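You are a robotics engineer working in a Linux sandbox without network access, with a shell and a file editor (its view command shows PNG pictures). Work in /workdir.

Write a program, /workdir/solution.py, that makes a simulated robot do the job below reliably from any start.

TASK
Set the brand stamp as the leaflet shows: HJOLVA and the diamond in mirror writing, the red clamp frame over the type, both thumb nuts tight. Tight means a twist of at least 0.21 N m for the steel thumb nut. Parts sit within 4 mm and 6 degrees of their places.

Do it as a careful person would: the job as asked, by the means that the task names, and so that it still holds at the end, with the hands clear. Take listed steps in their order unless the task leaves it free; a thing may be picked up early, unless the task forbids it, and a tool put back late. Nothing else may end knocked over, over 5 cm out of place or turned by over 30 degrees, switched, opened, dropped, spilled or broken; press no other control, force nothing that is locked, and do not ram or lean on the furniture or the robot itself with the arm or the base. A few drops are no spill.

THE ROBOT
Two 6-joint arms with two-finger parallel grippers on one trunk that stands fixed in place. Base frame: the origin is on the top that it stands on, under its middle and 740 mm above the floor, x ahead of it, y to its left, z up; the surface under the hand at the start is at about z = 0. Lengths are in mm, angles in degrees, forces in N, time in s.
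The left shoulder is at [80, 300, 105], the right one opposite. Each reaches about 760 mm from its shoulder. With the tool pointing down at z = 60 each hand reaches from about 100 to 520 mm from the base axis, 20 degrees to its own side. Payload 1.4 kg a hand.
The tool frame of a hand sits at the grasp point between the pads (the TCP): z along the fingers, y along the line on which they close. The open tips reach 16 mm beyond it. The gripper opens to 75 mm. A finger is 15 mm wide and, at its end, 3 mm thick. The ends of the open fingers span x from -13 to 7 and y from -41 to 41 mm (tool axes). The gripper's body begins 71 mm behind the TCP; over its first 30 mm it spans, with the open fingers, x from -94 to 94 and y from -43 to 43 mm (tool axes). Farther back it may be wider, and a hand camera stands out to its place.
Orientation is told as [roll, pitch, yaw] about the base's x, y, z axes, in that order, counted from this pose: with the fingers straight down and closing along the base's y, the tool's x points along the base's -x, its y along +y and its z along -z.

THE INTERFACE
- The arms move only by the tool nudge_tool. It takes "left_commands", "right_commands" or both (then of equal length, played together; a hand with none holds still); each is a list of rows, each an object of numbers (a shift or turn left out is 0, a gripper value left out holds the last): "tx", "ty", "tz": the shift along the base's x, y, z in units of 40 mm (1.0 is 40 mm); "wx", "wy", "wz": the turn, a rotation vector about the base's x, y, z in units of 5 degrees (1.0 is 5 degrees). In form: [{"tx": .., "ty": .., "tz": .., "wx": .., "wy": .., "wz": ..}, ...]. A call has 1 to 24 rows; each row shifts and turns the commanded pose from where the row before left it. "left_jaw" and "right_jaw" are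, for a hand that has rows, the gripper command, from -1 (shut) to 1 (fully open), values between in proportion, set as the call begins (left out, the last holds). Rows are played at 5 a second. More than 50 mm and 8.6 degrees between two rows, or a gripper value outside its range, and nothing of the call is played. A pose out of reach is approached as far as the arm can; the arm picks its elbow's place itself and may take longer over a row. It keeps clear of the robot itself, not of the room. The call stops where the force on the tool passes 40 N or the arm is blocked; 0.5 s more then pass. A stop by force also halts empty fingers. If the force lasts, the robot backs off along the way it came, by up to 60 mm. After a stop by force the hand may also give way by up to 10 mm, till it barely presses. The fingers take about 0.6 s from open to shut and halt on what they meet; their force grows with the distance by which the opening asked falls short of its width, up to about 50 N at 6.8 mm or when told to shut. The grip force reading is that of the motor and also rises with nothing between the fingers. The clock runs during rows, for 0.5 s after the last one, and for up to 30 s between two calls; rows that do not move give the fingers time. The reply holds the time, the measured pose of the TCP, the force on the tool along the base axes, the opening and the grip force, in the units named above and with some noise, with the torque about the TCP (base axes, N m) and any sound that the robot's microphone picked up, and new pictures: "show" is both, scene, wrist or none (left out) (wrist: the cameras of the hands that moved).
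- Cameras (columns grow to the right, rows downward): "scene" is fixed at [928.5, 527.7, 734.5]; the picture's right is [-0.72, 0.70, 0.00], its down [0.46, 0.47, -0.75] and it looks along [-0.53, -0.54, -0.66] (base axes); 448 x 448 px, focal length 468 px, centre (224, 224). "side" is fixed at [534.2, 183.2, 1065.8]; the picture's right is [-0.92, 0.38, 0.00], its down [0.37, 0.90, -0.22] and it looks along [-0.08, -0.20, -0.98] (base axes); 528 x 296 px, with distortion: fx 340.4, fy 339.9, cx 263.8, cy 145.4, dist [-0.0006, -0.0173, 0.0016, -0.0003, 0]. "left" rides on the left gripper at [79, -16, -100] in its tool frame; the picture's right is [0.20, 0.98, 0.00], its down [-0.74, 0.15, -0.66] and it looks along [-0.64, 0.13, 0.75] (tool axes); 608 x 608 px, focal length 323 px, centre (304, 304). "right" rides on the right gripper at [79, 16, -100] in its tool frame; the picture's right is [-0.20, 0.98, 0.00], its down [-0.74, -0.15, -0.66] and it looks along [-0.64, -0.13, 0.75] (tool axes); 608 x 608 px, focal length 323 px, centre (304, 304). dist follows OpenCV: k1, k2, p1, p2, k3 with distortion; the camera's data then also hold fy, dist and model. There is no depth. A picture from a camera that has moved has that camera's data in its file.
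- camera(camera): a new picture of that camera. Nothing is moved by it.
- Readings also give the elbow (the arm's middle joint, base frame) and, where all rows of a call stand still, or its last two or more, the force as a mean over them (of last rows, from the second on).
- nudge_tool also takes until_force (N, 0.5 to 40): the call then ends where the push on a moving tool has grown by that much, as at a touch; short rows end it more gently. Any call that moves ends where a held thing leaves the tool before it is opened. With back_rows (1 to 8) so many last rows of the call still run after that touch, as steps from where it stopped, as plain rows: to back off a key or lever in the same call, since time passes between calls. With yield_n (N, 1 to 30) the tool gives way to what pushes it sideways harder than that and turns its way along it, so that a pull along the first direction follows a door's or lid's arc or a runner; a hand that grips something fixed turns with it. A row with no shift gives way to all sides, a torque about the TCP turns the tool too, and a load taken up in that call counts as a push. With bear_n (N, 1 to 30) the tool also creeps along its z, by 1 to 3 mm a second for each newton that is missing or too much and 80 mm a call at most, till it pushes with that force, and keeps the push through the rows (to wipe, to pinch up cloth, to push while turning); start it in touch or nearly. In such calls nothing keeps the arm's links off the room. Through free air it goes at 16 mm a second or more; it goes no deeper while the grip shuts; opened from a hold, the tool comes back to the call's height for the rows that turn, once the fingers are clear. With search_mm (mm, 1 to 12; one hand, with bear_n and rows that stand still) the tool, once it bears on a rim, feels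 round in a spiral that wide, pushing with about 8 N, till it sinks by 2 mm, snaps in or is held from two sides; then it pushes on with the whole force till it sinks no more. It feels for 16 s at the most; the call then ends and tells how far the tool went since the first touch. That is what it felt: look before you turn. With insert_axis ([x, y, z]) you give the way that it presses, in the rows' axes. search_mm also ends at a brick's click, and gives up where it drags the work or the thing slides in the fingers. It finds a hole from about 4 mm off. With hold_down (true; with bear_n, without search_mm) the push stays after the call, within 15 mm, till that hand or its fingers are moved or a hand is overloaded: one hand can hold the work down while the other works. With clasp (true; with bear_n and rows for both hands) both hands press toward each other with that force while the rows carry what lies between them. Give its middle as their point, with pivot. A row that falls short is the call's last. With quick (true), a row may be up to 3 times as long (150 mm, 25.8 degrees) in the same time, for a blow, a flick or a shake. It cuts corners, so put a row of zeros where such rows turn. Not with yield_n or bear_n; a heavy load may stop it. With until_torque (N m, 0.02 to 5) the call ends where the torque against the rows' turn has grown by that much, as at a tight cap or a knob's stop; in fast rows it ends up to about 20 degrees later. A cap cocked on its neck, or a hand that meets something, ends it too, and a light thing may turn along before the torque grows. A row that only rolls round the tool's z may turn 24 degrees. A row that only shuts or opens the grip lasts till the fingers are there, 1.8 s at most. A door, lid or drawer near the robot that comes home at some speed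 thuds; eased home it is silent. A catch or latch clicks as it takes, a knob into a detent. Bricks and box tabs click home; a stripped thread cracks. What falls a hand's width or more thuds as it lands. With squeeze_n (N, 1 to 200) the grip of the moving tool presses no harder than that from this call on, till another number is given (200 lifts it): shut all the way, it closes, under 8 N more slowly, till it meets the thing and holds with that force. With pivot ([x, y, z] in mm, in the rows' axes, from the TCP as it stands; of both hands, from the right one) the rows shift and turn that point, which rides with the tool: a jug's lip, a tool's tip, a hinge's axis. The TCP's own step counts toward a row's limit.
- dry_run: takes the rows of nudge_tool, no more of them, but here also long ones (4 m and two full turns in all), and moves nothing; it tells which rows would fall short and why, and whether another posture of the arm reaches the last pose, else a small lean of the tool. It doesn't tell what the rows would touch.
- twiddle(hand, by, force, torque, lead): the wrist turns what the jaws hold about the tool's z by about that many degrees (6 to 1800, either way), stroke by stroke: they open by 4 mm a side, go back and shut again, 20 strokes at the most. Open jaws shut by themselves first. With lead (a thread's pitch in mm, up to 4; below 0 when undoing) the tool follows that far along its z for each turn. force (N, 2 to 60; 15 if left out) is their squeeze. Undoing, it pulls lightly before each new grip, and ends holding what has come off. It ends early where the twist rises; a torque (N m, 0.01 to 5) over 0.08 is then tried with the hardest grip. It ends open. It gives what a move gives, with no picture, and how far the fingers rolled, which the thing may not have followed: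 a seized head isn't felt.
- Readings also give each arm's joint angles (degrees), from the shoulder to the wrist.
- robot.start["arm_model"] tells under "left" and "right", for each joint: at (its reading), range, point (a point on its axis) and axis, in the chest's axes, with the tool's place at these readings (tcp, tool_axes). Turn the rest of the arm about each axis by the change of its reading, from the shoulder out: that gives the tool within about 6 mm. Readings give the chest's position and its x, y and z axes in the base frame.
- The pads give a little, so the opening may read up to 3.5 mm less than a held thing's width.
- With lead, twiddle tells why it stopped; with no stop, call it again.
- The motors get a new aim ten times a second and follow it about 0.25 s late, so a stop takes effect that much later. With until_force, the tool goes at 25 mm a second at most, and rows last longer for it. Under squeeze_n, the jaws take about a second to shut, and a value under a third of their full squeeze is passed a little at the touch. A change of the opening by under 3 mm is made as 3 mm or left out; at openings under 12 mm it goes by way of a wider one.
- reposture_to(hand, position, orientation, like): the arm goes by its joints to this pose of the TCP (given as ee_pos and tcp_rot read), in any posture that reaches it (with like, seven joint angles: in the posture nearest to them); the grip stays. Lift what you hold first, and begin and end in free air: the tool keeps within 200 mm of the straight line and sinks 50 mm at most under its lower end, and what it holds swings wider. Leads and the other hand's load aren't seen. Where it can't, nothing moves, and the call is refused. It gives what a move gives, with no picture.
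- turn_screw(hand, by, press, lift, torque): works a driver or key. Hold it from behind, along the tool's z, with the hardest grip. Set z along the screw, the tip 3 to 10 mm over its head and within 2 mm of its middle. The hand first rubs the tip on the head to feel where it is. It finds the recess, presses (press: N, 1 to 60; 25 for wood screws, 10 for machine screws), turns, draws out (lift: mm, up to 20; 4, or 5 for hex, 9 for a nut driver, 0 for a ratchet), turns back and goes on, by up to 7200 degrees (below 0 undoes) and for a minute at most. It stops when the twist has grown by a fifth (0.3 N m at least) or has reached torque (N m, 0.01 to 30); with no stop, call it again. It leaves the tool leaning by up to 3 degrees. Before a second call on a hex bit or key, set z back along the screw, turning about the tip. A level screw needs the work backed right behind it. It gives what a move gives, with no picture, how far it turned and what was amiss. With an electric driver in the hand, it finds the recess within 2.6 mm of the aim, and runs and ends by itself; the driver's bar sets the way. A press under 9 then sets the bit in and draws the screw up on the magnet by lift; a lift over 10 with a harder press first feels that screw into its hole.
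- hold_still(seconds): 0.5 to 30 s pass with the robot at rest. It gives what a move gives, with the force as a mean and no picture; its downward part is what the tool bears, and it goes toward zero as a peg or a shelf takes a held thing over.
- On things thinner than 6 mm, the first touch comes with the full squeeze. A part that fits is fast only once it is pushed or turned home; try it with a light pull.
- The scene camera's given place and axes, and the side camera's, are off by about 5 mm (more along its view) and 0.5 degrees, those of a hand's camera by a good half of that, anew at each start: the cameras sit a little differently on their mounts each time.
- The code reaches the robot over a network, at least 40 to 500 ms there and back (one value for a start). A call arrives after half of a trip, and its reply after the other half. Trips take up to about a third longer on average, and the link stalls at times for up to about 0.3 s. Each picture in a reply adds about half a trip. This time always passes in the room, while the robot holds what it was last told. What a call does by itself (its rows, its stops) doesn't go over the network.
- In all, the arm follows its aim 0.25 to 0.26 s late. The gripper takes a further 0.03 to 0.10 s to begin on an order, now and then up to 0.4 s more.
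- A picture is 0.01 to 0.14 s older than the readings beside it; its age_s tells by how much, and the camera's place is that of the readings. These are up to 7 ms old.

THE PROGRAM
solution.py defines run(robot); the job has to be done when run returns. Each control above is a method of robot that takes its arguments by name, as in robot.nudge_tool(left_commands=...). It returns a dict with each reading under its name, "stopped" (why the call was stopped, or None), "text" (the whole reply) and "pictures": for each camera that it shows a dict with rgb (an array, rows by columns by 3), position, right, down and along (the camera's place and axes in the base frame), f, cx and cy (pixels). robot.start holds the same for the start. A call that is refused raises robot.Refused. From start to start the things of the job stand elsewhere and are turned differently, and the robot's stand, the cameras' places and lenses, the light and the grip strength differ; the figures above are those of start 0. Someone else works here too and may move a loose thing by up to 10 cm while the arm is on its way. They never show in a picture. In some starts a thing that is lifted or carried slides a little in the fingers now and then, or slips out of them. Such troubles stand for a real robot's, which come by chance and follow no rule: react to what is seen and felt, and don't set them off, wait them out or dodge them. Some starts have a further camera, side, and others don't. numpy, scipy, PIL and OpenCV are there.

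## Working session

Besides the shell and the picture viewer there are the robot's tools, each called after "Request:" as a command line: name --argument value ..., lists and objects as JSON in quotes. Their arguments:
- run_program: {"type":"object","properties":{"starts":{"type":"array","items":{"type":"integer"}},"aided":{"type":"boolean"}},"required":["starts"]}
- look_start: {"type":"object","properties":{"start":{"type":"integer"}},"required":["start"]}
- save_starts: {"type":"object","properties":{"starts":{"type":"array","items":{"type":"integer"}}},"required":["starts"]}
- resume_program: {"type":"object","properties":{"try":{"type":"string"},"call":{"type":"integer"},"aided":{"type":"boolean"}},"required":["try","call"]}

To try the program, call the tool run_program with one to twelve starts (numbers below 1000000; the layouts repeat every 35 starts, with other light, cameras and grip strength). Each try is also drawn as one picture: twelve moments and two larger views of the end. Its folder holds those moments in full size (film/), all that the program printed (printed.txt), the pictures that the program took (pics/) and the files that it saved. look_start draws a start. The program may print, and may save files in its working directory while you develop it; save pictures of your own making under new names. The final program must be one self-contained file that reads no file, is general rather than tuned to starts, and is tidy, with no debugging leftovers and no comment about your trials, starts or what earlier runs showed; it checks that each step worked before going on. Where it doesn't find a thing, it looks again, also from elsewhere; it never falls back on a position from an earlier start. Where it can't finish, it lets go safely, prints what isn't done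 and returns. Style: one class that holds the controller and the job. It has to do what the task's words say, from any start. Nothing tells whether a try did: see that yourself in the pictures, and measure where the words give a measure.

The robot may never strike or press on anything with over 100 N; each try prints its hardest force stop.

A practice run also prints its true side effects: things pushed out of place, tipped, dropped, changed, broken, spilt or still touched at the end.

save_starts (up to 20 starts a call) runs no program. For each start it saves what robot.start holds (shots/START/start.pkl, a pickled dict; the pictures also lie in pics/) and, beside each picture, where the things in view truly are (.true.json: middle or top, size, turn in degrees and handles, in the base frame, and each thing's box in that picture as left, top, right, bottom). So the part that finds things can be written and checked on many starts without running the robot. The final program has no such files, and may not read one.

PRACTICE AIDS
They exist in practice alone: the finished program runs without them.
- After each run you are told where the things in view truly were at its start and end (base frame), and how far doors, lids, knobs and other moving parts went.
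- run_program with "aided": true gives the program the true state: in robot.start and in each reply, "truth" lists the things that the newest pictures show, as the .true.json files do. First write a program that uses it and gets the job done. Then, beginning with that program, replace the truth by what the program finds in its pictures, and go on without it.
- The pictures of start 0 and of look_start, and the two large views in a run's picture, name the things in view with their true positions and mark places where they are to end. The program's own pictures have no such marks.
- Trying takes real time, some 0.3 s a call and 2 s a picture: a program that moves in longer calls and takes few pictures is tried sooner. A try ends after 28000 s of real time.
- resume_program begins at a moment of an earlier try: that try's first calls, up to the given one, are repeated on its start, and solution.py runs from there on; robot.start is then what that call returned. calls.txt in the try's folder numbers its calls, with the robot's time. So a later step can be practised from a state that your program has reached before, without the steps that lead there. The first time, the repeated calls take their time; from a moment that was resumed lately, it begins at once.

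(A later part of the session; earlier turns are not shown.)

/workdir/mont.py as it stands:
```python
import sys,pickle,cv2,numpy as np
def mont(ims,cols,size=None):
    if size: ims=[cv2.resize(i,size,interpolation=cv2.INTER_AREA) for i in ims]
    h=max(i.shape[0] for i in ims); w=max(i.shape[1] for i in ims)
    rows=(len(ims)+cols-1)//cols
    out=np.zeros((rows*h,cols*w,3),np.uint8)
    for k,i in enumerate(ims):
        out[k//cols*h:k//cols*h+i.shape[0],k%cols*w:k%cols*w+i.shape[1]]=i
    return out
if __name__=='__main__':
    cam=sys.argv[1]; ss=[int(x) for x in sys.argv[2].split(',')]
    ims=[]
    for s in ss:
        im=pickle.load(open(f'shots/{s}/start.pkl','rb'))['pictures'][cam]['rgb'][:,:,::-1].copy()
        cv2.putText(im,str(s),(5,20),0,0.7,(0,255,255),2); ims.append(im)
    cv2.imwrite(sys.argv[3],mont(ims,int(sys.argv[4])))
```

View /workdir/v/a.png

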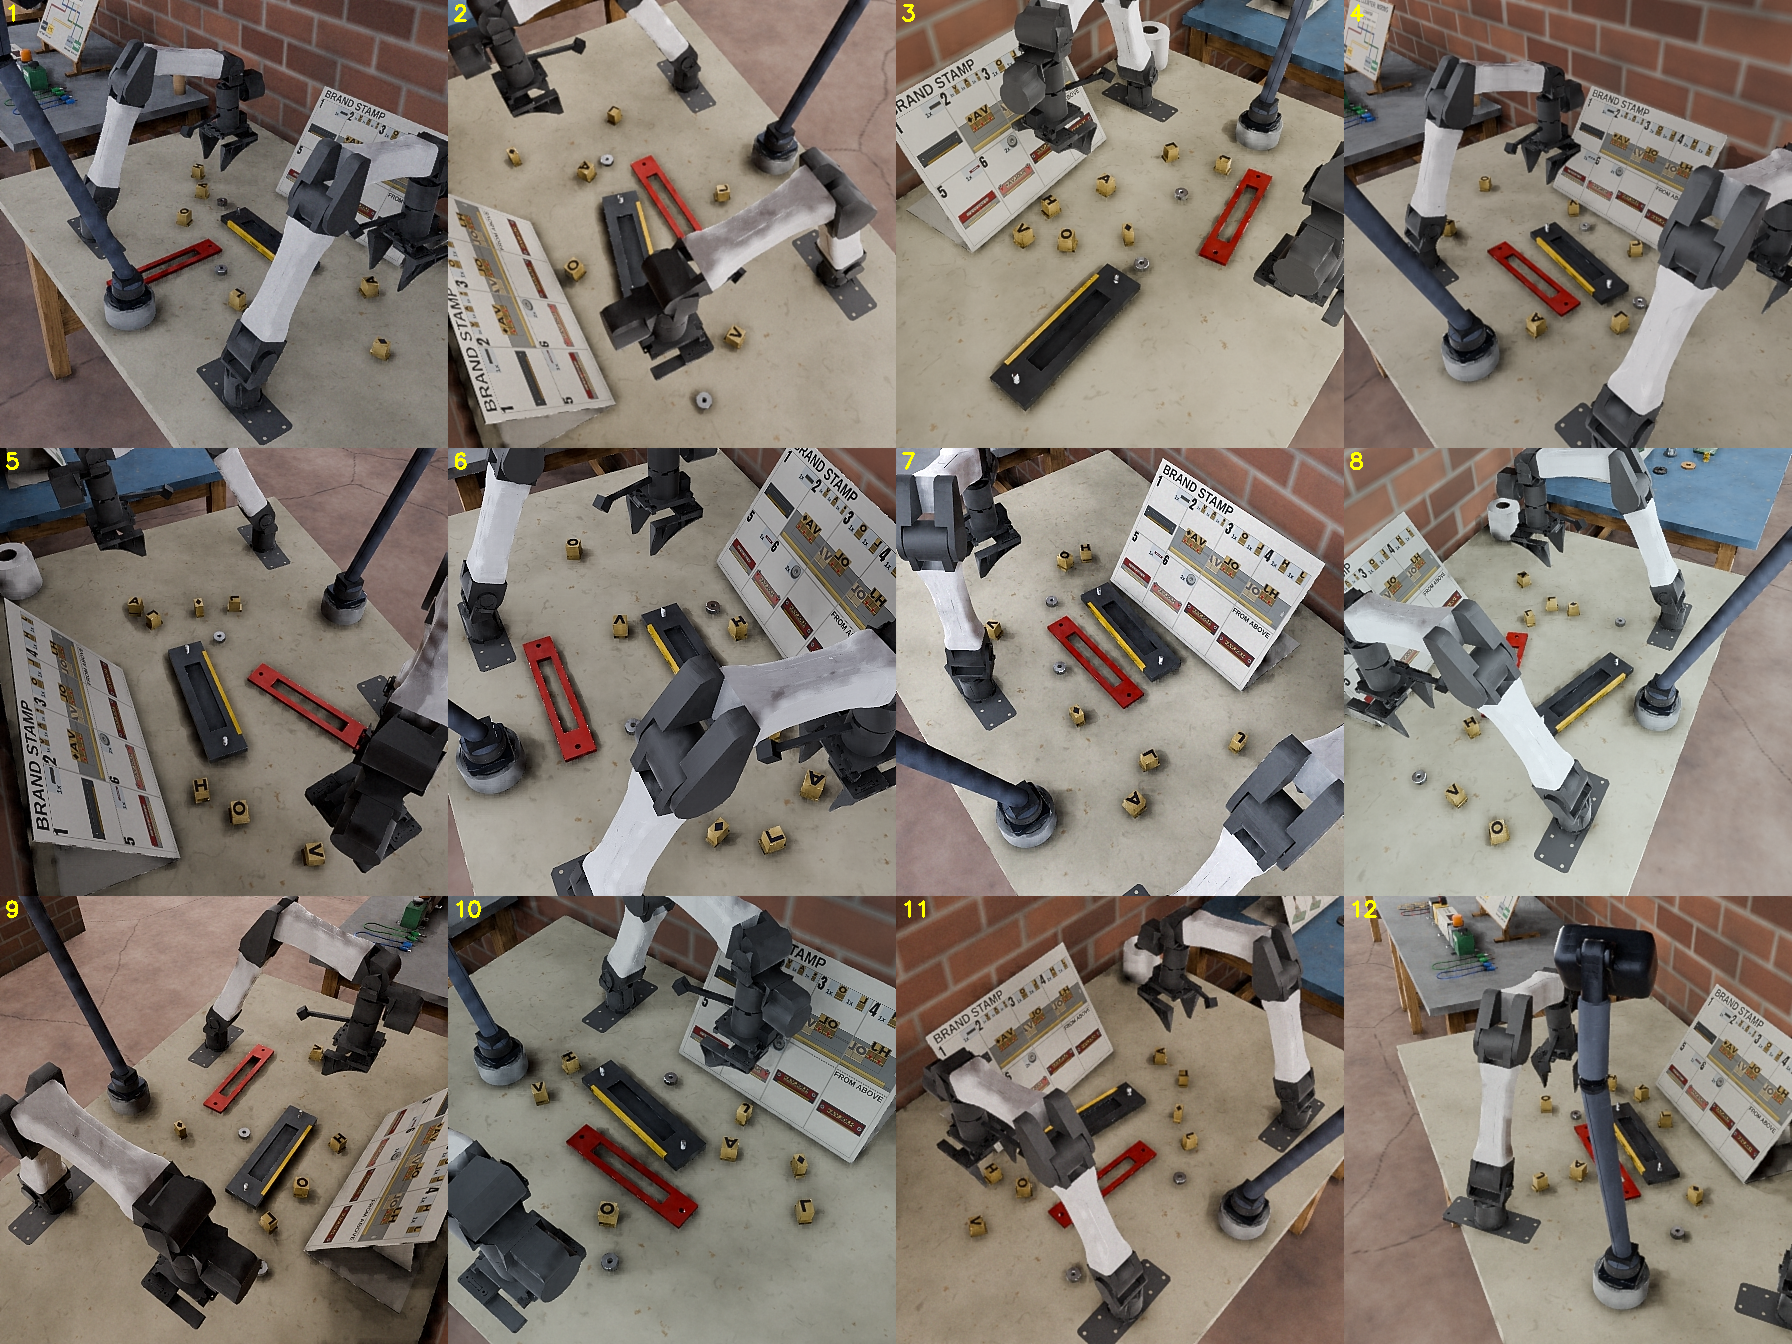

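View /workdir/v/b.png

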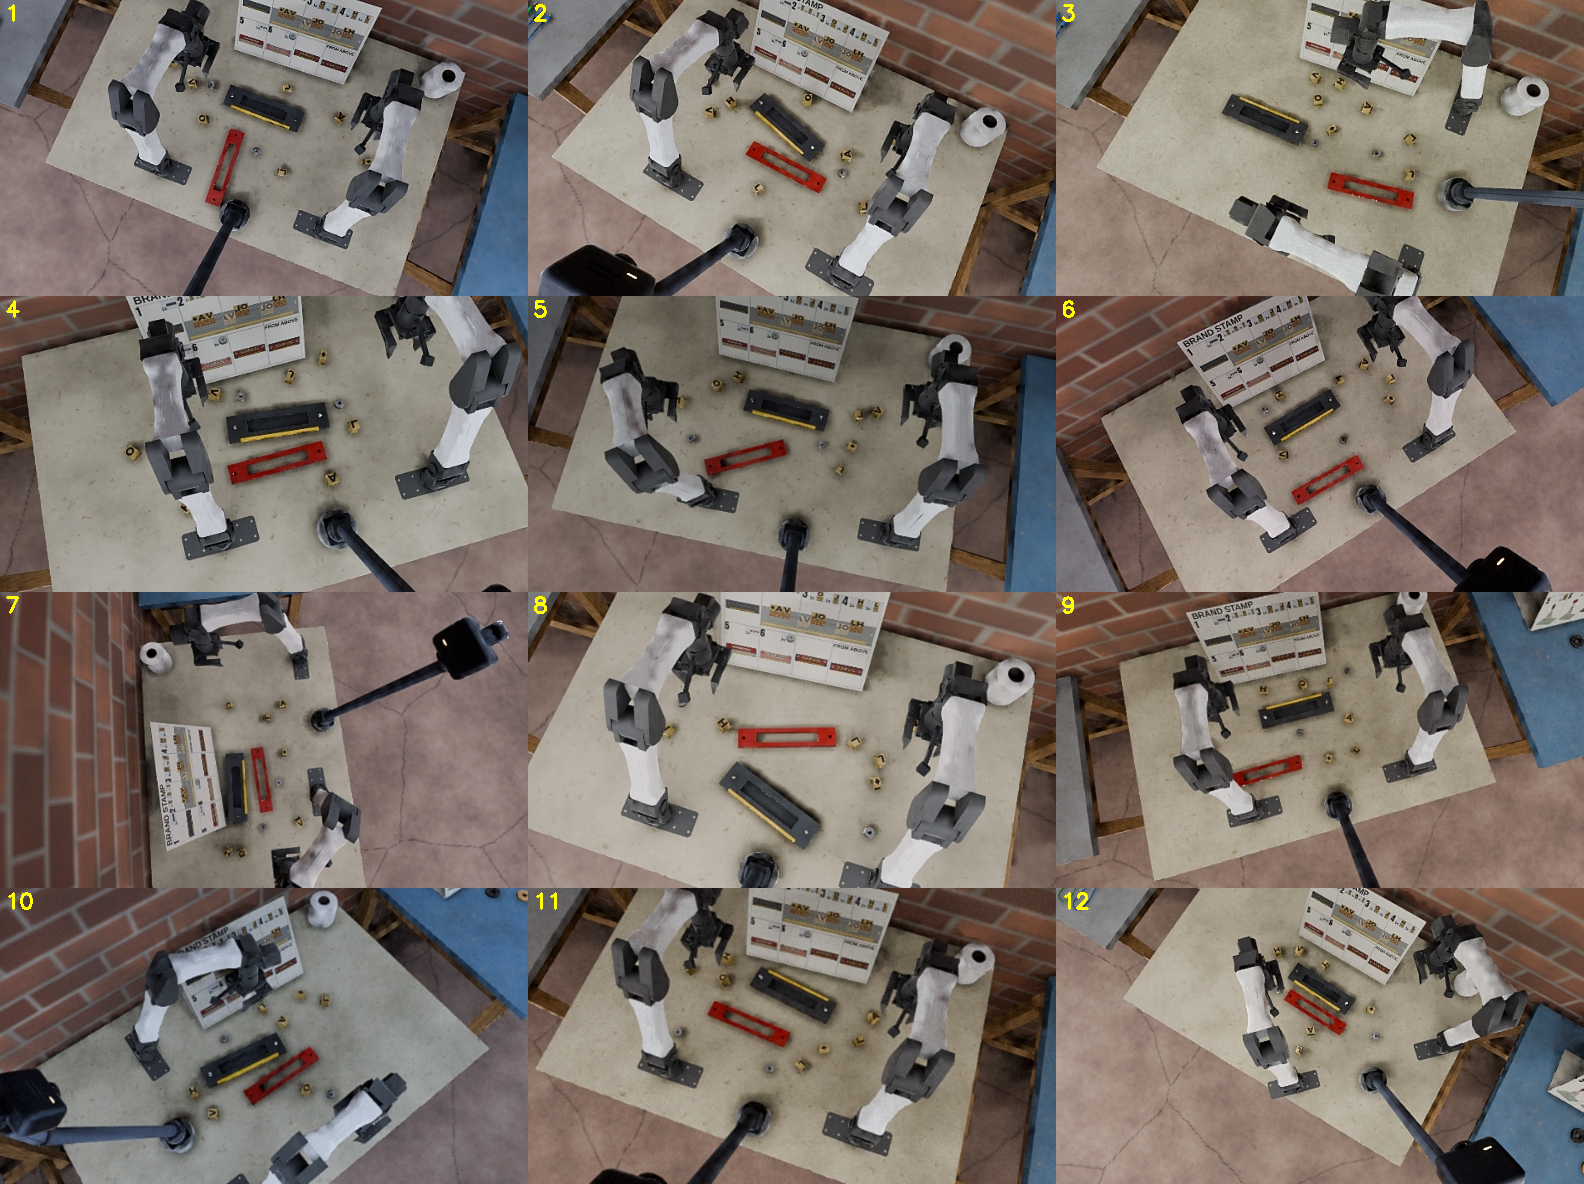

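Request:
look_start --start 7

```text
t: 0.0
left_ee_pos: [198.8, 521.5, 112.5]
left_tcp_rot: [0.0, 0.8, 0.9]
left_ft_force: [1.1, -0.3, 0.4]
left_ft_torque: [0.0, 0.0, 0.01]
left_width: 75.0
left_gripper_force: 0.0
left_joint angles: [-50.2, 4.0, 0.0, 103.5, 73.1, 90.6, -49.3]
left_elbow: [84.9, 328.9, 367.9]
right_ee_pos: [398.3, -293.9, 122.1]
right_tcp_rot: [0.8, 1.0, -0.4]
right_ft_force: [0.1, 0.0, -1.4]
right_ft_torque: [-0.01, -0.01, 0.03]
right_width: 75.0
right_gripper_force: 0.1
right_joint angles: [0.5, 25.8, 0.0, 73.7, 81.4, 89.2, 0.9]
right_elbow: [195.1, -299.0, 343.0]
chest position: [-0.0, 0.1, 105.1]
chest axes: [[1.0, 0.0, 0.0], [0.0, 1.0, 0.0], [0.0, 0.0, 1.0]]
pictures: runs/003_start7/pics/000_scene.png, runs/003_start7/pics/000_right.png, runs/003_start7/pics/000_left.png, runs/003_start7/pics/000_side.png
```

```bash
cd /workdir; python3 - <<'E'
import pickle,cv2,json,numpy as np
for s in range(35):
    d=pickle.load(open(f'shots/{s}/start.pkl','rb'))
    th=json.load(open(f'shots/{s}/pics/000_scene.true.json'))['things']
    if s<6: print(s,[(t['name'],t['size'],t['foot_top_z'],[k for k in t if k not in ('name','centre','size','yaw','tilt','foot_top_z','box')]) for t in th])
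    print(s,d['left_joint angles'],d['right_joint angles'],d['chest position'],d['arm_model']['left']['point'][0],[ (k,d['pictures'][k]['rgb'].shape,d['pictures'][k]['f']) for k in ('side','right')])
E
```

```text
0 [('stamp chase', [284.0, 76.0, 39.0], [0.0, 39.0], []), ('diamond type', [18.0, 34.0, 36.0], [0.0, 36.0], []), ('letter a type', [29.0, 34.0, 36.0], [0.0, 36.0], []), ('letter v type', [26.0, 34.0, 36.0], [0.0, 36.0], []), ('letter l type', [22.0, 34.0, 36.0], [0.0, 36.0], []), ('letter o type', [28.0, 34.0, 36.0], [0.0, 36.0], []), ('letter j type', [20.0, 34.0, 36.0], [0.0, 36.0], []), ('letter h type', [25.0, 34.0, 36.0], [0.0, 36.0], []), ('clamp frame', [272.0, 54.0, 9.0], [0.0, 9.0], []), ('steel thumb nut', [28.0, 28.0, 12.0], [0.0, 12.0], []), ('steel thumb nut', [28.0, 28.0, 12.0], [0.0, 12.0], []), ('leaflet', [420.0, 193.0, 265.0], [0.0, 265.0], [])]
0 [0.6, 25.0, 0.0, 76.6, 78.8, 89.1, 1.0] [11.9, 25.5, 0.0, 74.1, 81.2, 89.3, 11.5] [-0.0, -0.0, 104.9] [60.0, 300.0, -40.9] [('side', (296, 528, 3), 340.4), ('right', (608, 608, 3), 322.7)]
1 [('stamp chase', [284.0, 76.0, 39.0], [0.0, 39.0], []), ('diamond type', [18.0, 34.0, 36.0], [0.0, 36.0], []), ('letter a type', [29.0, 34.0, 36.0], [0.0, 36.0], []), ('letter v type', [26.0, 34.0, 36.0], [0.0, 36.0], []), ('letter l type', [22.0, 34.0, 36.0], [0.0, 36.0], []), ('letter o type', [28.0, 34.0, 36.0], [0.0, 36.0], []), ('letter j type', [20.0, 34.0, 36.0], [0.0, 36.0], []), ('letter h type', [25.0, 34.0, 36.0], [0.0, 36.0], []), ('clamp frame', [272.0, 54.0, 9.0], [0.0, 9.0], []), ('steel thumb nut', [28.0, 28.0, 12.0], [0.0, 12.0], []), ('steel thumb nut', [28.0, 28.0, 12.0], [0.0, 12.0], []), ('trial roll', [104.0, 104.0, 98.0], [0.0, 98.0], []), ('leaflet', [420.0, 193.0, 265.0], [0.0, 265.0], [])]
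1 [0.7, 25.0, 0.0, 77.0, 78.8, 89.2, 1.1] [0.6, 25.9, 0.0, 73.8, 81.4, 89.3, -0.5] [-0.2, 0.1, 105.1] [60.0, 300.0, -40.9] [('side', (296, 528, 3), 306.9), ('right', (608, 608, 3), 322.7)]
2 [('stamp chase', [284.0, 76.0, 39.0], [0.0, 39.0], []), ('diamond type', [18.0, 34.0, 36.0], [0.0, 36.0], []), ('letter a type', [29.0, 34.0, 36.0], [0.0, 36.0], []), ('letter v type', [26.0, 34.0, 36.0], [0.0, 36.0], []), ('letter l type', [22.0, 34.0, 36.0], [0.0, 36.0], []), ('letter o type', [28.0, 34.0, 36.0], [0.0, 36.0], []), ('letter j type', [20.0, 34.0, 36.0], [0.0, 36.0], []), ('letter h type', [25.0, 34.0, 36.0], [0.0, 36.0], []), ('clamp frame', [272.0, 54.0, 9.0], [0.0, 9.0], []), ('steel thumb nut', [28.0, 28.0, 12.0], [0.0, 12.0], []), ('steel thumb nut', [28.0, 28.0, 12.0], [0.0, 12.0], []), ('leaflet', [420.0, 193.0, 265.0], [0.0, 265.0], []), ('trial roll', [104.0, 104.0, 98.0], [0.0, 98.0], [])]
2 [0.6, 24.9, 0.0, 78.9, 76.8, 89.0, 0.9] [0.6, 25.5, 0.0, 73.8, 81.4, 89.4, 1.0] [-0.0, 0.1, 105.0] [60.0, 300.0, -40.9] [('side', (296, 528, 3), 336.2), ('right', (608, 608, 3), 322.7)]
3 [('stamp chase', [284.0, 76.0, 39.0], [0.0, 39.0], []), ('diamond type', [18.0, 34.0, 36.0], [0.0, 36.0], []), ('letter a type', [29.0, 34.0, 36.0], [0.0, 36.0], []), ('letter v type', [26.0, 34.0, 36.0], [0.0, 36.0], []), ('letter l type', [22.0, 34.0, 36.0], [0.0, 36.0], []), ('letter o type', [28.0, 34.0, 36.0], [0.0, 36.0], []), ('letter j type', [20.0, 34.0, 36.0], [0.0, 36.0], []), ('letter h type', [25.0, 34.0, 36.0], [0.0, 36.0], []), ('clamp frame', [272.0, 54.0, 9.0], [0.0, 9.0], []), ('steel thumb nut', [28.0, 28.0, 12.0], [0.0, 12.0], []), ('steel thumb nut', [28.0, 28.0, 12.0], [0.0, 12.0], []), ('leaflet', [420.0, 193.0, 265.0], [0.0, 265.0], [])]
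3 [0.6, 25.3, 0.0, 76.4, 78.8, 89.1, 0.9] [11.9, 25.4, 0.0, 74.3, 81.5, 89.2, 11.3] [-0.1, 0.1, 104.9] [60.0, 300.0, -40.9] [('side', (296, 528, 3), 307.5), ('right', (608, 608, 3), 322.7)]
4 [('stamp chase', [284.0, 76.0, 39.0], [0.0, 39.0], []), ('diamond type', [18.0, 34.0, 36.0], [0.0, 36.0], []), ('letter a type', [29.0, 34.0, 36.0], [0.0, 36.0], []), ('letter v type', [26.0, 34.0, 36.0], [0.0, 36.0], []), ('letter l type', [22.0, 34.0, 36.0], [0.0, 36.0], []), ('letter o type', [28.0, 34.0, 36.0], [0.0, 36.0], []), ('letter j type', [20.0, 34.0, 36.0], [0.0, 36.0], []), ('letter h type', [25.0, 34.0, 36.0], [0.0, 36.0], []), ('clamp frame', [272.0, 54.0, 9.0], [0.0, 9.0], []), ('steel thumb nut', [28.0, 28.0, 12.0], [0.0, 12.0], []), ('steel thumb nut', [28.0, 28.0, 12.0], [0.0, 12.0], []), ('leaflet', [420.0, 193.0, 265.0], [0.0, 265.0], []), ('trial roll', [104.0, 104.0, 98.0], [0.0, 98.0], [])]
4 [0.5, 25.1, 0.0, 76.7, 78.7, 89.2, 1.1] [0.5, 25.8, 0.0, 73.8, 81.5, 89.3, 0.9] [-0.1, 0.0, 105.0] [60.0, 300.0, -40.9] [('side', (296, 528, 3), 386.0), ('right', (608, 608, 3), 322.7)]
5 [('stamp chase', [284.0, 76.0, 39.0], [0.0, 39.0], []), ('diamond type', [18.0, 34.0, 36.0], [0.0, 36.0], []), ('letter a type', [29.0, 34.0, 36.0], [0.0, 36.0], []), ('letter v type', [26.0, 34.0, 36.0], [0.0, 36.0], []), ('letter l type', [22.0, 34.0, 36.0], [0.0, 36.0], []), ('letter o type', [28.0, 34.0, 36.0], [0.0, 36.0], []), ('letter j type', [20.0, 34.0, 36.0], [0.0, 36.0], []), ('letter h type', [25.0, 34.0, 36.0], [0.0, 36.0], []), ('clamp frame', [272.0, 54.0, 9.0], [0.0, 9.0], []), ('steel thumb nut', [28.0, 28.0, 12.0], [0.0, 12.0], []), ('steel thumb nut', [28.0, 28.0, 12.0], [0.0, 12.0], []), ('trial roll', [104.0, 104.0, 98.0], [0.0, 98.0], [])]
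5 [-33.9, 7.1, 0.0, 99.9, 73.7, 90.4, -32.8] [0.6, 25.9, 0.0, 73.7, 81.3, 89.5, 1.0] [-0.2, -0.1, 104.9] [60.0, 300.0, -40.9] [('side', (296, 528, 3), 310.3), ('right', (608, 608, 3), 322.7)]
6 [0.6, 25.1, 0.0, 76.8, 78.8, 89.1, 1.0] [0.6, 25.9, 0.0, 73.8, 81.6, 89.1, 1.0] [0.1, -0.2, 104.9] [60.0, 300.0, -40.9] [('side', (296, 528, 3), 293.1), ('right', (608, 608, 3), 322.7)]
7 [-50.2, 4.0, 0.0, 103.5, 73.1, 90.6, -49.3] [0.5, 25.8, 0.0, 73.7, 81.4, 89.2, 0.9] [-0.0, 0.1, 105.1] [60.0, 300.0, -40.9] [('side', (296, 528, 3), 256.7), ('right', (608, 608, 3), 322.7)]
8 [0.6, 25.1, 0.0, 77.4, 77.9, 89.2, 1.0] [0.5, 25.9, 0.0, 73.6, 81.4, 89.2, 0.9] [0.2, -0.0, 105.0] [60.0, 300.0, -40.9] [('side', (296, 528, 3), 403.7), ('right', (608, 608, 3), 322.7)]
9 [0.6, 25.1, 0.0, 76.2, 79.1, 89.1, 0.8] [0.5, 25.6, 0.0, 73.8, 81.4, 89.2, 1.1] [-0.2, -0.0, 105.1] [60.0, 300.0, -40.9] [('side', (296, 528, 3), 274.0), ('right', (608, 608, 3), 322.7)]
10 [11.8, 24.9, 0.0, 74.7, 81.1, 89.2, 11.4] [0.6, 25.7, 0.0, 73.8, 81.3, 89.3, 0.9] [0.1, -0.1, 105.0] [60.0, 300.0, -40.9] [('side', (296, 528, 3), 403.7), ('right', (608, 608, 3), 322.7)]
11 [0.6, 25.2, 0.0, 76.2, 79.1, 89.2, 1.0] [0.7, 25.7, 0.0, 73.8, 81.5, 89.2, 1.1] [-0.1, -0.1, 105.0] [60.0, 300.0, -40.9] [('side', (296, 528, 3), 323.5), ('right', (608, 608, 3), 322.7)]
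12 [0.5, 25.1, 0.0, 73.8, 81.4, 89.3, 1.1] [0.7, 4.5, 0.0, 100.1, 76.1, 89.3, 0.9] [-0.1, 0.1, 105.0] [60.0, 300.0, -40.9] [('side', (296, 528, 3), 269.3), ('right', (608, 608, 3), 322.7)]
13 [0.6, 25.0, 0.0, 76.8, 78.7, 89.0, 0.9] [0.5, 26.0, 0.0, 73.6, 81.4, 89.2, 1.0] [-0.0, -0.2, 105.1] [60.0, 300.0, -40.9] [('side', (296, 528, 3), 403.7), ('right', (608, 608, 3), 322.7)]
14 [0.5, 25.1, 0.0, 76.7, 78.8, 89.3, 1.0] [0.6, 25.9, 0.0, 73.7, 81.4, 89.2, 1.1] [0.1, -0.1, 105.0] [60.0, 300.0, -40.9] [('side', (296, 528, 3), 400.2), ('right', (608, 608, 3), 322.7)]
15 [0.6, 25.0, 0.0, 77.4, 77.9, 89.1, 1.0] [0.4, 25.9, 0.0, 73.7, 81.4, 89.1, 0.9] [0.1, -0.1, 105.1] [60.0, 300.0, -40.9] [('side', (296, 528, 3), 318.7), ('right', (608, 608, 3), 322.7)]
16 [0.7, 25.2, 0.0, 75.4, 79.8, 89.2, 0.8] [0.6, 25.3, 0.0, 73.6, 81.5, 89.3, 1.0] [-0.1, 0.2, 105.1] [60.0, 300.0, -40.9] [('side', (296, 528, 3), 352.8), ('right', (608, 608, 3), 322.7)]
17 [0.7, 25.1, 0.0, 76.7, 78.6, 89.0, 1.0] [0.6, 25.9, 0.0, 73.7, 81.5, 89.1, 1.0] [-0.0, -0.1, 105.0] [60.0, 300.0, -40.9] [('side', (296, 528, 3), 366.9), ('right', (608, 608, 3), 322.7)]
18 [0.6, 25.2, 0.0, 74.4, 80.9, 89.3, 1.0] [11.8, 25.5, 0.0, 74.2, 81.5, 89.1, 11.3] [-0.1, 0.0, 104.9] [60.0, 300.0, -40.9] [('side', (296, 528, 3), 291.3), ('right', (608, 608, 3), 322.7)]
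19 [0.6, 25.0, 0.0, 75.7, 80.2, 89.2, 1.0] [0.7, 25.9, 0.0, 73.8, 81.3, 89.2, 0.9] [-0.0, 0.0, 105.1] [60.0, 300.0, -40.9] [('side', (296, 528, 3), 332.0), ('right', (608, 608, 3), 322.7)]
20 [0.6, 25.0, 0.0, 76.7, 78.7, 89.1, 1.0] [0.6, 25.8, 0.0, 73.8, 81.3, 89.3, 1.1] [0.0, -0.0, 105.0] [60.0, 300.0, -40.9] [('side', (296, 528, 3), 371.1), ('right', (608, 608, 3), 322.7)]
21 [0.7, 25.1, 0.0, 75.8, 79.8, 89.2, 0.9] [0.7, 25.5, 0.0, 73.7, 81.7, 89.3, 0.9] [0.0, -0.1, 105.1] [60.0, 300.0, -40.9] [('side', (296, 528, 3), 376.5), ('right', (608, 608, 3), 322.7)]
22 [0.7, 25.1, 0.0, 76.9, 78.4, 89.0, 0.9] [0.5, 25.9, 0.0, 73.8, 81.3, 89.3, 1.1] [0.0, 0.2, 105.1] [60.0, 300.0, -40.9] [('side', (296, 528, 3), 324.2), ('right', (608, 608, 3), 322.7)]
23 [0.5, 25.1, 0.0, 75.9, 79.5, 89.0, 0.9] [11.1, 4.4, 0.0, 100.3, 76.0, 89.1, 10.6] [-0.1, 0.1, 105.0] [60.0, 300.0, -40.9] [('side', (296, 528, 3), 308.5), ('right', (608, 608, 3), 322.7)]
24 [0.7, 25.1, 0.0, 76.9, 78.8, 89.3, 1.0] [0.5, 25.9, 0.0, 73.9, 81.3, 89.1, 0.9] [0.1, 0.1, 104.9] [60.0, 300.0, -40.9] [('side', (296, 528, 3), 403.7), ('right', (608, 608, 3), 322.7)]
25 [0.6, 25.2, 0.0, 76.5, 78.8, 89.3, 0.9] [0.6, 25.9, 0.0, 73.8, 81.4, 89.3, 0.8] [0.1, 0.1, 105.0] [60.0, 300.0, -40.9] [('side', (296, 528, 3), 403.7), ('right', (608, 608, 3), 322.7)]
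26 [0.8, 4.3, 0.0, 100.2, 76.0, 89.1, 1.1] [0.6, 25.8, 0.0, 73.6, 81.6, 89.1, 0.9] [-0.0, -0.1, 104.9] [60.0, 300.0, -40.9] [('side', (296, 528, 3), 403.7), ('right', (608, 608, 3), 322.7)]
27 [0.7, 25.1, 0.0, 76.5, 78.8, 89.3, 0.9] [0.5, 25.8, 0.0, 73.8, 81.6, 89.3, 0.9] [-0.1, 0.1, 104.9] [60.0, 300.0, -40.9] [('side', (296, 528, 3), 403.7), ('right', (608, 608, 3), 322.7)]
28 [0.5, 25.2, 0.0, 77.5, 77.9, 89.3, 0.9] [0.5, 26.5, 0.0, 72.0, 83.1, 89.2, 1.0] [-0.1, -0.2, 105.2] [60.0, 300.0, -40.9] [('side', (296, 528, 3), 403.7), ('right', (608, 608, 3), 322.7)]
29 [0.6, 25.0, 0.0, 76.9, 78.5, 89.0, 1.2] [0.6, 25.8, 0.0, 73.8, 81.3, 89.3, 1.1] [-0.1, -0.0, 104.9] [60.0, 300.0, -40.9] [('side', (296, 528, 3), 403.7), ('right', (608, 608, 3), 322.7)]
30 [0.7, 25.3, 0.0, 73.8, 81.3, 89.2, 1.0] [0.7, 4.4, 0.0, 100.1, 76.1, 89.3, 1.0] [0.1, -0.1, 105.0] [60.0, 300.0, -40.9] [('side', (296, 528, 3), 403.7), ('right', (608, 608, 3), 322.7)]
31 [0.6, 25.1, 0.0, 76.9, 78.8, 89.2, 1.0] [0.5, 25.9, 0.0, 73.7, 81.4, 89.0, 1.0] [0.0, -0.1, 105.1] [60.0, 300.0, -40.9] [('side', (296, 528, 3), 338.6), ('right', (608, 608, 3), 322.7)]
32 [0.6, 25.0, 0.0, 76.7, 78.7, 89.1, 1.1] [11.8, 25.4, 0.0, 74.4, 81.1, 89.1, 11.4] [-0.0, 0.2, 104.9] [60.0, 300.0, -40.9] [('side', (296, 528, 3), 376.2), ('right', (608, 608, 3), 322.7)]
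33 [0.5, 25.0, 0.0, 77.7, 78.1, 89.1, 0.9] [0.6, 25.9, 0.0, 73.7, 81.5, 89.2, 1.1] [-0.0, 0.2, 105.1] [60.0, 300.0, -40.9] [('side', (296, 528, 3), 393.5), ('right', (608, 608, 3), 322.7)]
34 [0.6, 25.0, 0.0, 76.7, 78.9, 89.0, 0.9] [11.8, 25.5, 0.0, 74.2, 81.5, 89.2, 11.4] [0.0, -0.0, 105.1] [60.0, 300.0, -40.9] [('side', (296, 528, 3), 235.3), ('right', (608, 608, 3), 322.7)]
```

```bash
cd /workdir; python3 - <<'E'
import cv2
from mont import mont
ims=[cv2.imread(f'runs/003_start7/pics/000_{c}.png') for c in ('scene','side')]
ims=[cv2.resize(i,None,fx=2,fy=2,interpolation=cv2.INTER_CUBIC) for i in ims]
cv2.imwrite('v/a.png',mont(ims,2))
E
ls -R runs | head -30
```

```text
runs:
003_start7

runs/003_start7:
pics

runs/003_start7/pics:
000_left.json
000_left.png
000_right.json
000_right.png
000_scene.json
000_scene.png
000_side.json
000_side.png
```

View /workdir/v/a.png

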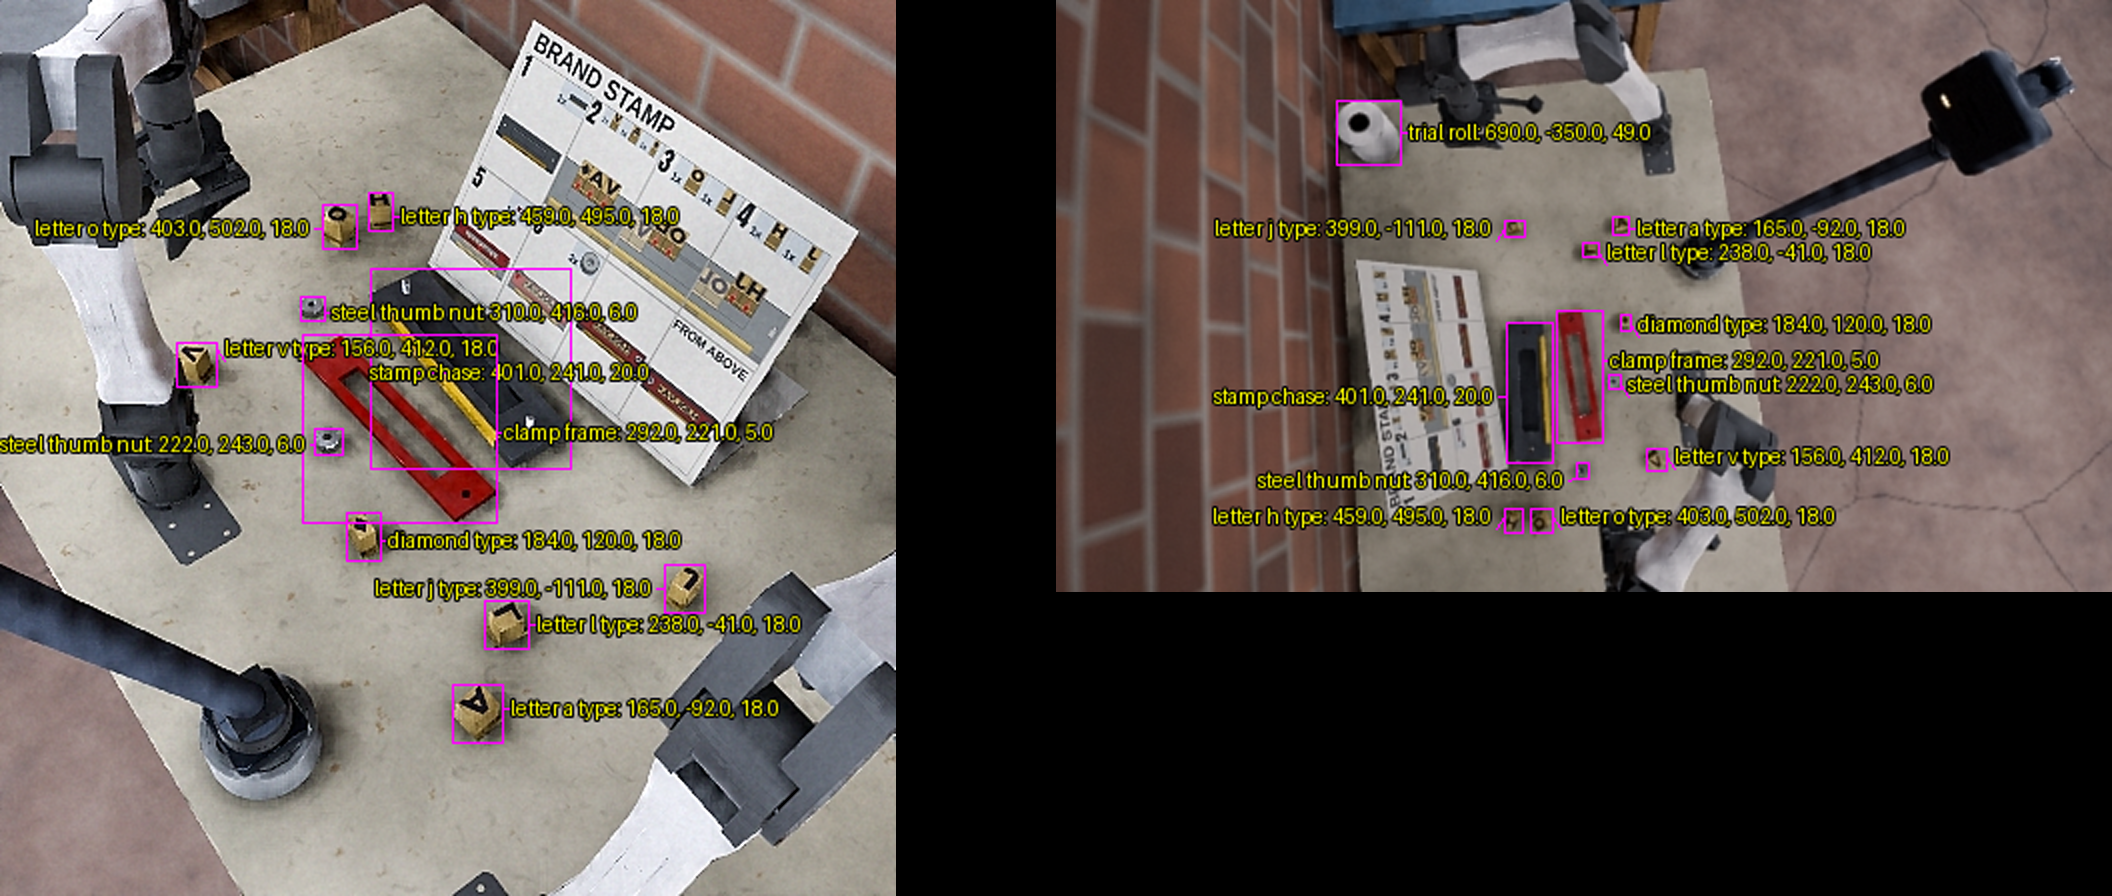

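```bash
cd /workdir; cat > kin.py <<'E'
import numpy as np
from scipy.spatial.transform import Rotation as Rot
DOWN=np.diag([-1.,1.,-1.])
def rv(v): return Rot.from_rotvec(v).as_matrix()
def rpy(a): return Rot.from_euler('xyz',a,degrees=True).as_matrix()@DOWN
def torpy(R): return Rot.from_matrix(R@DOWN.T).as_euler('xyz',degrees=True)
J=[0,1,3,4,5,6]
class Arm:
    def __init__(s,m,chest):
        s.at=np.array(m['at'])[J]; s.rng=np.array(m['range'])[J]
        s.pt=np.array(m['point'])[J]+chest; s.ax=np.array(m['axis'])[J]
        s.ax/=np.linalg.norm(s.ax,axis=1)[:,None]
        s.tcp=np.array(m['tcp'])+chest
        U,_,V=np.linalg.svd(np.array(m['tool_axes']).T); s.R0=U@V
    def fk(s,q,full=False):
        R=np.eye(3);t=np.zeros(3);P=[];A=[]
        for i in range(6):
            P.append(R@s.pt[i]+t);A.append(R@s.ax[i])
            r=rv(s.ax[i]*np.radians(q[i]-s.at[i]))
            t=t+R@(s.pt[i]-r@s.pt[i]);R=R@r
        if full: return R@s.tcp+t,R@s.R0,np.array(P),np.array(A)
        return R@s.tcp+t,R@s.R0
    def ik(s,p,R,q0,lim=True):
        q=np.array(q0,float)
        for it in range(60):
            p1,R1,P,A=s.fk(q,True)
            e=np.r_[p-p1,200*Rot.from_matrix(R@R1.T).as_rotvec()]
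            if np.linalg.norm(e)<.05: break
            Jm=np.vstack([np.cross(A,p1-P).T,200*A.T])
            d=np.degrees(np.linalg.solve(Jm.T@Jm+30*np.eye(6),Jm.T@e))
            d*=min(1,20/np.abs(d).max())
            q+=d
            if lim:q=np.clip(q,s.rng[:,0],s.rng[:,1])
        return q,np.linalg.norm(e)
E
python3 - <<'E'
import pickle,numpy as np
from kin import *
np.set_printoptions(precision=2,suppress=True,linewidth=150)
d=pickle.load(open('shots/0/start.pkl','rb'))
for h in ('left','right'):
    a=Arm(d['arm_model'][h],np.array([0,0,105.]))
    for q in ([0,0,90,0,90,0],[0,90,0,0,90,0],[0,0,90,90,90,0]):
        p,R,P,A=a.fk(np.array(q,float),True); print(h,q,p,torpy(R)); print(np.c_[P,A])
a=Arm(d['arm_model']['left'],np.array([0,0,105.]))
for z in (20,60,100,150,200):
  for tilt in (-20,-10,0,10,20,30,45,60,75):
    ok=[]
    for r in range(60,800,10):
        q,e=a.ik(np.array([60+r,300,z]),rpy([0,-tilt,0]),[0,25,76,60,90,0])
        if e<1: ok.append(r)
    print(z,tilt,(ok[0],ok[-1]) if ok else None)
E
```

```text
left [0, 0, 90, 0, 90, 0] [565.37 300.03 385.06] [ 99.99 -90.   -99.99]
[[ 60.   300.    64.1    0.     0.    -1.  ]
 [ 80.   300.02 105.    -0.     1.     0.  ]
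 [ 79.97 299.94 369.    -0.     1.    -0.  ]
 [325.   300.01 429.07  -0.     1.     0.  ]
 [399.01 300.04 468.52  -0.    -0.     1.  ]
 [434.31 299.99 429.08  -1.    -0.    -0.  ]]
left [0, 90, 0, 0, 90, 0] [829.4  300.05 121.1 ] [ 99.99 -90.   -99.99]
[[ 60.   300.    64.1    0.     0.    -1.  ]
 [ 80.   300.02 105.    -0.     1.     0.  ]
 [344.   299.96 105.03  -0.     1.     0.  ]
 [589.03 300.03 165.11  -0.     1.     0.  ]
 [663.05 300.07 204.55  -0.    -0.     1.  ]
 [698.34 300.01 165.11  -1.    -0.    -0.  ]]
left [0, 0, 90, 90, 90, 0] [280.99 300.   188.71] [-0. -0.  0.]
[[ 60.   300.    64.1    0.     0.    -1.  ]
 [ 80.   300.02 105.    -0.     1.     0.  ]
 [ 79.97 299.94 369.    -0.     1.    -0.  ]
 [325.   300.01 429.07  -0.     1.     0.  ]
 [364.45 300.04 355.06   1.     0.     0.  ]
 [325.01 299.98 319.76  -0.    -0.     1.  ]]
right [0, 0, 90, 0, 90, 0] [ 565.34 -300.    384.93] [ 11.67 -89.99 -11.67]
[[  60.   -300.     64.1     0.      0.      1.  ]
 [  80.02 -300.02  105.     -0.      1.      0.  ]
 [  79.96 -299.97  369.06   -0.      1.     -0.  ]
 [ 324.99 -299.92  429.01   -0.      1.     -0.  ]
 [ 399.04 -300.02  468.47   -0.     -0.     -1.  ]
 [ 434.3  -300.02  428.99    1.      0.     -0.  ]]
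right [0, 90, 0, 0, 90, 0] [ 829.46 -300.    120.93] [ 11.67 -89.99 -11.67]
[[  60.   -300.     64.1     0.      0.      1.  ]
 [  80.02 -300.02  105.     -0.      1.      0.  ]
 [ 344.08 -299.97  105.06   -0.      1.     -0.  ]
 [ 589.11 -299.92  165.02   -0.      1.     -0.  ]
 [ 663.16 -300.02  204.47   -0.     -0.     -1.  ]
 [ 698.42 -300.01  165.      1.      0.     -0.  ]]
right [0, 0, 90, 90, 90, 0] [ 280.9  -300.01  188.66] [ 0.    0.01 -0.  ]
[[  60.   -300.     64.1     0.      0.      1.  ]
 [  80.02 -300.02  105.     -0.      1.      0.  ]
 [  79.96 -299.97  369.06   -0.      1.     -0.  ]
 [ 324.99 -299.92  429.01   -0.      1.     -0.  ]
 [ 364.44 -300.02  354.96   -1.     -0.      0.  ]
 [ 324.97 -300.02  319.7    -0.      0.     -1.  ]]
20 -20 (60, 350)
20 -10 (60, 410)
20 0 (60, 460)
20 10 (60, 510)
20 20 (60, 550)
20 30 (60, 590)
20 45 (130, 660)
20 60 (250, 710)
20 75 (330, 750)
60 -20 (60, 310)
60 -10 (60, 380)
60 0 (60, 440)
60 10 (60, 490)
60 20 (60, 540)
60 30 (60, 580)
60 45 (100, 650)
60 60 (180, 710)
60 75 (310, 750)
100 -20 (60, 250)
100 -10 (60, 330)
100 0 (60, 410)
100 10 (60, 470)
100 20 (60, 520)
100 30 (60, 560)
100 45 (70, 630)
100 60 (150, 700)
100 75 (220, 740)
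150 -20 None
150 -10 None
150 0 (100, 340)
150 10 (80, 430)
150 20 (60, 490)
150 30 (60, 540)
150 45 (60, 610)
150 60 (110, 680)
150 75 (190, 730)
200 -20 None
200 -10 None
200 0 None
200 10 (160, 350)
200 20 (110, 440)
200 30 (80, 500)
200 45 (60, 580)
200 60 (60, 650)
200 75 (150, 710)
```

```bash
cd /workdir; cat > base.py <<'E'
import pickle,time
class X:
    def __init__(s,robot):
        s.r=robot; s.last=robot.start; s.log=[]
        s.arm={h:Arm(robot.start['arm_model'][h],np.array([0,0,105.])) for h in ('left','right')}
        s.pics=[]
    def pose(s,h): return np.array(s.last[h+'_ee_pos']),rpy(s.last[h+'_tcp_rot'])
    def q(s,h): return np.array(s.last[h+'_joint angles'])[J]
    def keep(s,r,tag=''):
        if 'left_ee_pos' in r: s.last=r
        s.log.append((tag,{k:v for k,v in r.items()}))
        return r
    def say(s,h,tag=''):
        r=s.last
        print(tag,'t',r['t'],h,r[h+'_ee_pos'],r[h+'_tcp_rot'],'F',r[h+'_ft_force'],'T',r[h+'_ft_torque'],'w',r[h+'_width'],r[h+'_gripper_force'],'q',s.q(h),r['stopped'])
    def rel(s,h,dp,dr=(0,0,0),step=30,astep=6,tail=0,n=None,jaw=None,**kw):
        dp=np.array(dp,float);dr=np.array(dr,float)
        if n is None:n=int(max(1,np.ceil(np.linalg.norm(dp)/step),np.ceil(np.linalg.norm(dr)/astep)))
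        row=dict(zip(('tx','ty','tz','wx','wy','wz'),map(float,np.r_[dp/n/40,dr/n/5])))
        rows=[row]*n+[{'tx':0.}]*tail
        if jaw is not None: kw[h+'_jaw']=jaw
        while rows:
            r=s.keep(s.r.nudge_tool(**{h+'_commands':rows[:24]},**kw),('rel',h,dp,dr)); rows=rows[24:]
            if r['stopped']: break
        return r
    def go(s,h,p,R,**kw):
        p0,R0=s.pose(h)
        return s.rel(h,np.array(p)-p0,np.degrees(Rot.from_matrix(R@R0.T).as_rotvec()),**kw)
    def pic(s,c,tag=''):
        r=s.r.camera(camera=c); s.keep(r,('pic',c,tag)); return r['pictures'][c]
    def save(s): pickle.dump((s.r.start,s.log),open('log.pkl','wb'))
E
cat > e1.py <<'E'
def run(robot):
    x=X(robot)
    h='left'
    x.say(h)
    r=robot.dry_run(left_commands=[{'tx':10.}]); print(r)
    x.go(h,[330,300,220],rpy([0,-25,0])); x.say(h,'up'); 
    r=robot.camera(camera='left'); print({k:v for k,v in r.items() if k!='pictures'})
    for y,z,xx,t in ((170,110,500,35),(40,110,500,35),(170,170,530,40),(30,170,530,40),(100,100,420,40)):
        x.go(h,[xx,y,z],rpy([0,-t,0])); x.say(h,'look'); x.pic(h)
    # chase
    for p,t,yaw in (([420,110,90],-0,0),([420,40,90],0,-30),([400,140,70],0,-90),([400,130,70],0,60),([320,190,70],0,0),([150,200,70],0,-30),([260,260,60],0,0),([400,270,70],0,0)):
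        x.go(h,p,rpy([0,-t,yaw])); x.say(h,'look'); x.pic(h)
    x.save()
E
cat kin.py base.py e1.py > solution.py
```

```text
(no output)
```

Request:
run_program --starts '[6]' --aided true

```text
start 6: the program ran to its end; ended at 43 s after 30 calls; force stops 0; side effects: none; picture: runs/004_start6/film.png
truly, at the start (base frame, mm): stamp chase middle [380.0, 50.0, 20.0], turned -90.0 degrees; diamond type middle [266.0, -260.0, 18.0], turned -70.0 degrees; letter a type middle [434.0, -257.0, 18.0], turned 130.0 degrees; letter v type middle [295.0, 182.0, 18.0], turned 155.0 degrees; letter l type middle [332.0, -306.0, 18.0], turned -96.0 degrees; letter o type middle [292.0, 436.0, 18.0], turned 149.0 degrees; letter j type middle [429.0, -143.0, 18.0], turned 175.0 degrees; letter h type middle [494.0, 80.0, 18.0], turned -2.0 degrees; clamp frame middle [136.0, 90.0, 5.0], turned -92.0 degrees; steel thumb nut middle [482.0, 158.0, 6.0], turned -22.0 degrees; steel thumb nut middle [229.0, -32.0, 6.0], turned 117.0 degrees; leaflet middle [638.0, 63.0, 133.0], turned -93.0 degrees; trial roll middle [690.0, -500.0, 49.0], turned -130.0 degrees
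truly, at the end (base frame, mm): stamp chase middle [380.0, 50.0, 20.0], turned -90.0 degrees; diamond type middle [266.0, -260.0, 18.0], turned -70.0 degrees; letter a type middle [434.0, -257.0, 18.0], turned 130.0 degrees; letter v type middle [295.0, 182.0, 18.0], turned 155.0 degrees; letter l type middle [332.0, -306.0, 18.0], turned -96.0 degrees; letter o type middle [292.0, 436.0, 18.0], turned 149.0 degrees; letter j type middle [429.0, -143.0, 18.0], turned 175.0 degrees; letter h type middle [494.0, 80.0, 18.0], turned -2.0 degrees; clamp frame middle [136.0, 90.0, 5.0], turned -92.0 degrees; steel thumb nut middle [482.0, 158.0, 6.0], turned -22.0 degrees; steel thumb nut middle [229.0, -32.0, 6.0], turned 117.0 degrees; leaflet middle [638.0, 63.0, 133.0], turned -93.0 degrees; trial roll middle [690.0, -500.0, 49.0], turned -130.0 degrees
482.0, 158.0, 6.0], 'size': [28.0, 28.0, 12.0], 'yaw': -22.0, 'tilt': 0, 'foot_top_z': [0.0, 12.0]}, {'name': 'steel thumb nut', 'centre': [229.0, -32.0, 6.0], 'size': [28.0, 28.0, 12.0], 'yaw': 117.0, 'tilt': 0, 'foot_top_z': [0.0, 12.0]}, {'name': 'trial roll', 'centre': [690.0, -500.0, 49.0], 'size': [104.0, 104.0, 98.0], 'yaw': -130.0, 'tilt': 0, 'foot_top_z': [0.0, 98.0]}, {'name': 'leaflet', 'centre': [638.0, 63.0, 133.0], 'size': [420.0, 193.0, 265.0], 'yaw': -93.0, 'tilt': 0, 'foot_top_z': [0.0, 265.0]}]}
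look t 5.3 left [488.0, 178.1, 103.0] [1.2, -33.1, -1.7] F [-2.7, 0.4, -0.8] T [0.01, 0.07, -0.06] w 75.0 0.0 q [ 18.3  18.6  91.1  38.7 100.1  14.1] None
look t 7.7 left [512.2, 32.4, 120.6] [-1.7, -37.7, 0.3] F [-4.5, 2.5, -2.1] T [0.01, -0.05, -0.06] w 75.0 0.1 q [ 34.3  35.7  63.1  47.7 108.8  28.3] None
look t 10.1 left [532.1, 174.6, 155.5] [2.0, -38.3, 2.2] F [5.9, -1.2, 1.6] T [-0.05, 0.04, 0.02] w 75.0 0.0 q [ 18.3  24.9  72.3  46.8 104.5  16.5] None
look t 12.4 left [529.0, 26.0, 186.9] [-2.5, -42.3, -1.6] F [-4.1, 3.5, -4.2] T [0.05, -0.02, -0.06] w 75.0 0.0 q [ 34.1  39.8  43.3  58.2 108.9  24.9] None
look t 14.9 left [415.5, 104.7, 83.8] [3.2, -36.2, -1.4] F [2.5, -1.1, -0.2] T [-0.01, 0.0, -0.06] w 75.0 0.0 q [ 34.7  11.7 104.9  33.6 111.7  28.5] None
look t 17.7 left [429.5, 107.1, 100.1] [-0.3, -5.3, 2.3] F [-4.7, 1.4, -2.3] T [0.01, -0.03, 0.07] w 75.0 0.0 q [25.6 38.5 57.9 78.6 92.2 27.8] None
look t 19.9 left [418.8, 77.4, 96.3] [0.4, -1.1, -13.5] F [-6.3, 3.2, -3.0] T [0.02, -0.06, 0.05] w 75.0 0.1 q [30.4 47.1 44.6 87.4 90.7 16.8] None
look t 23.9 left [396.5, 140.4, 59.1] [-1.7, 2.0, -88.7] F [4.0, -2.2, 0.1] T [0.0, 0.01, 0.05] w 75.0 0.1 q [ 31.4  30.7  80.9  70.9  90.8 -57.3] None
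look t 31.1 left [398.8, 124.0, 68.5] [3.1, -0.2, 55.7] F [4.8, -1.9, 1.6] T [-0.01, 0.01, -0.05] w 75.0 0.2 q [21.4 29.8 79.8 73.4 90.9 77.1] None
look t 34.6 left [323.3, 193.1, 74.5] [-0.3, -0.1, 3.7] F [3.3, -1.2, 1.2] T [0.08, 0.01, 0.05] w 75.0 0.1 q [ 18.6  12.2 102.5  65.1  89.8  22.3] None
look t 37.2 left [154.9, 197.4, 74.0] [-1.1, -2.1, -31.0] F [0.7, -1.0, 2.2] T [0.01, -0.05, 0.0] w 75.0 0.0 q [ 42.8 -21.6 133.3  66.   89.4  11.8] None
look t 39.8 left [247.2, 263.5, 55.9] [0.0, 2.3, -1.6] F [-2.9, -0.4, -0.6] T [0.0, 0.05, -0.06] w 75.0 0.1 q [  9.   -3.8 124.7  61.4  89.7   7.4] None
look t 42.4 left [407.2, 265.7, 72.0] [-0.5, -2.5, 1.3] F [-3.7, -0.5, -0.4] T [0.02, -0.02, 0.06] w 75.0 0.1 q [ 4.8 25.  85.7 66.8 89.7  6.1] None
```

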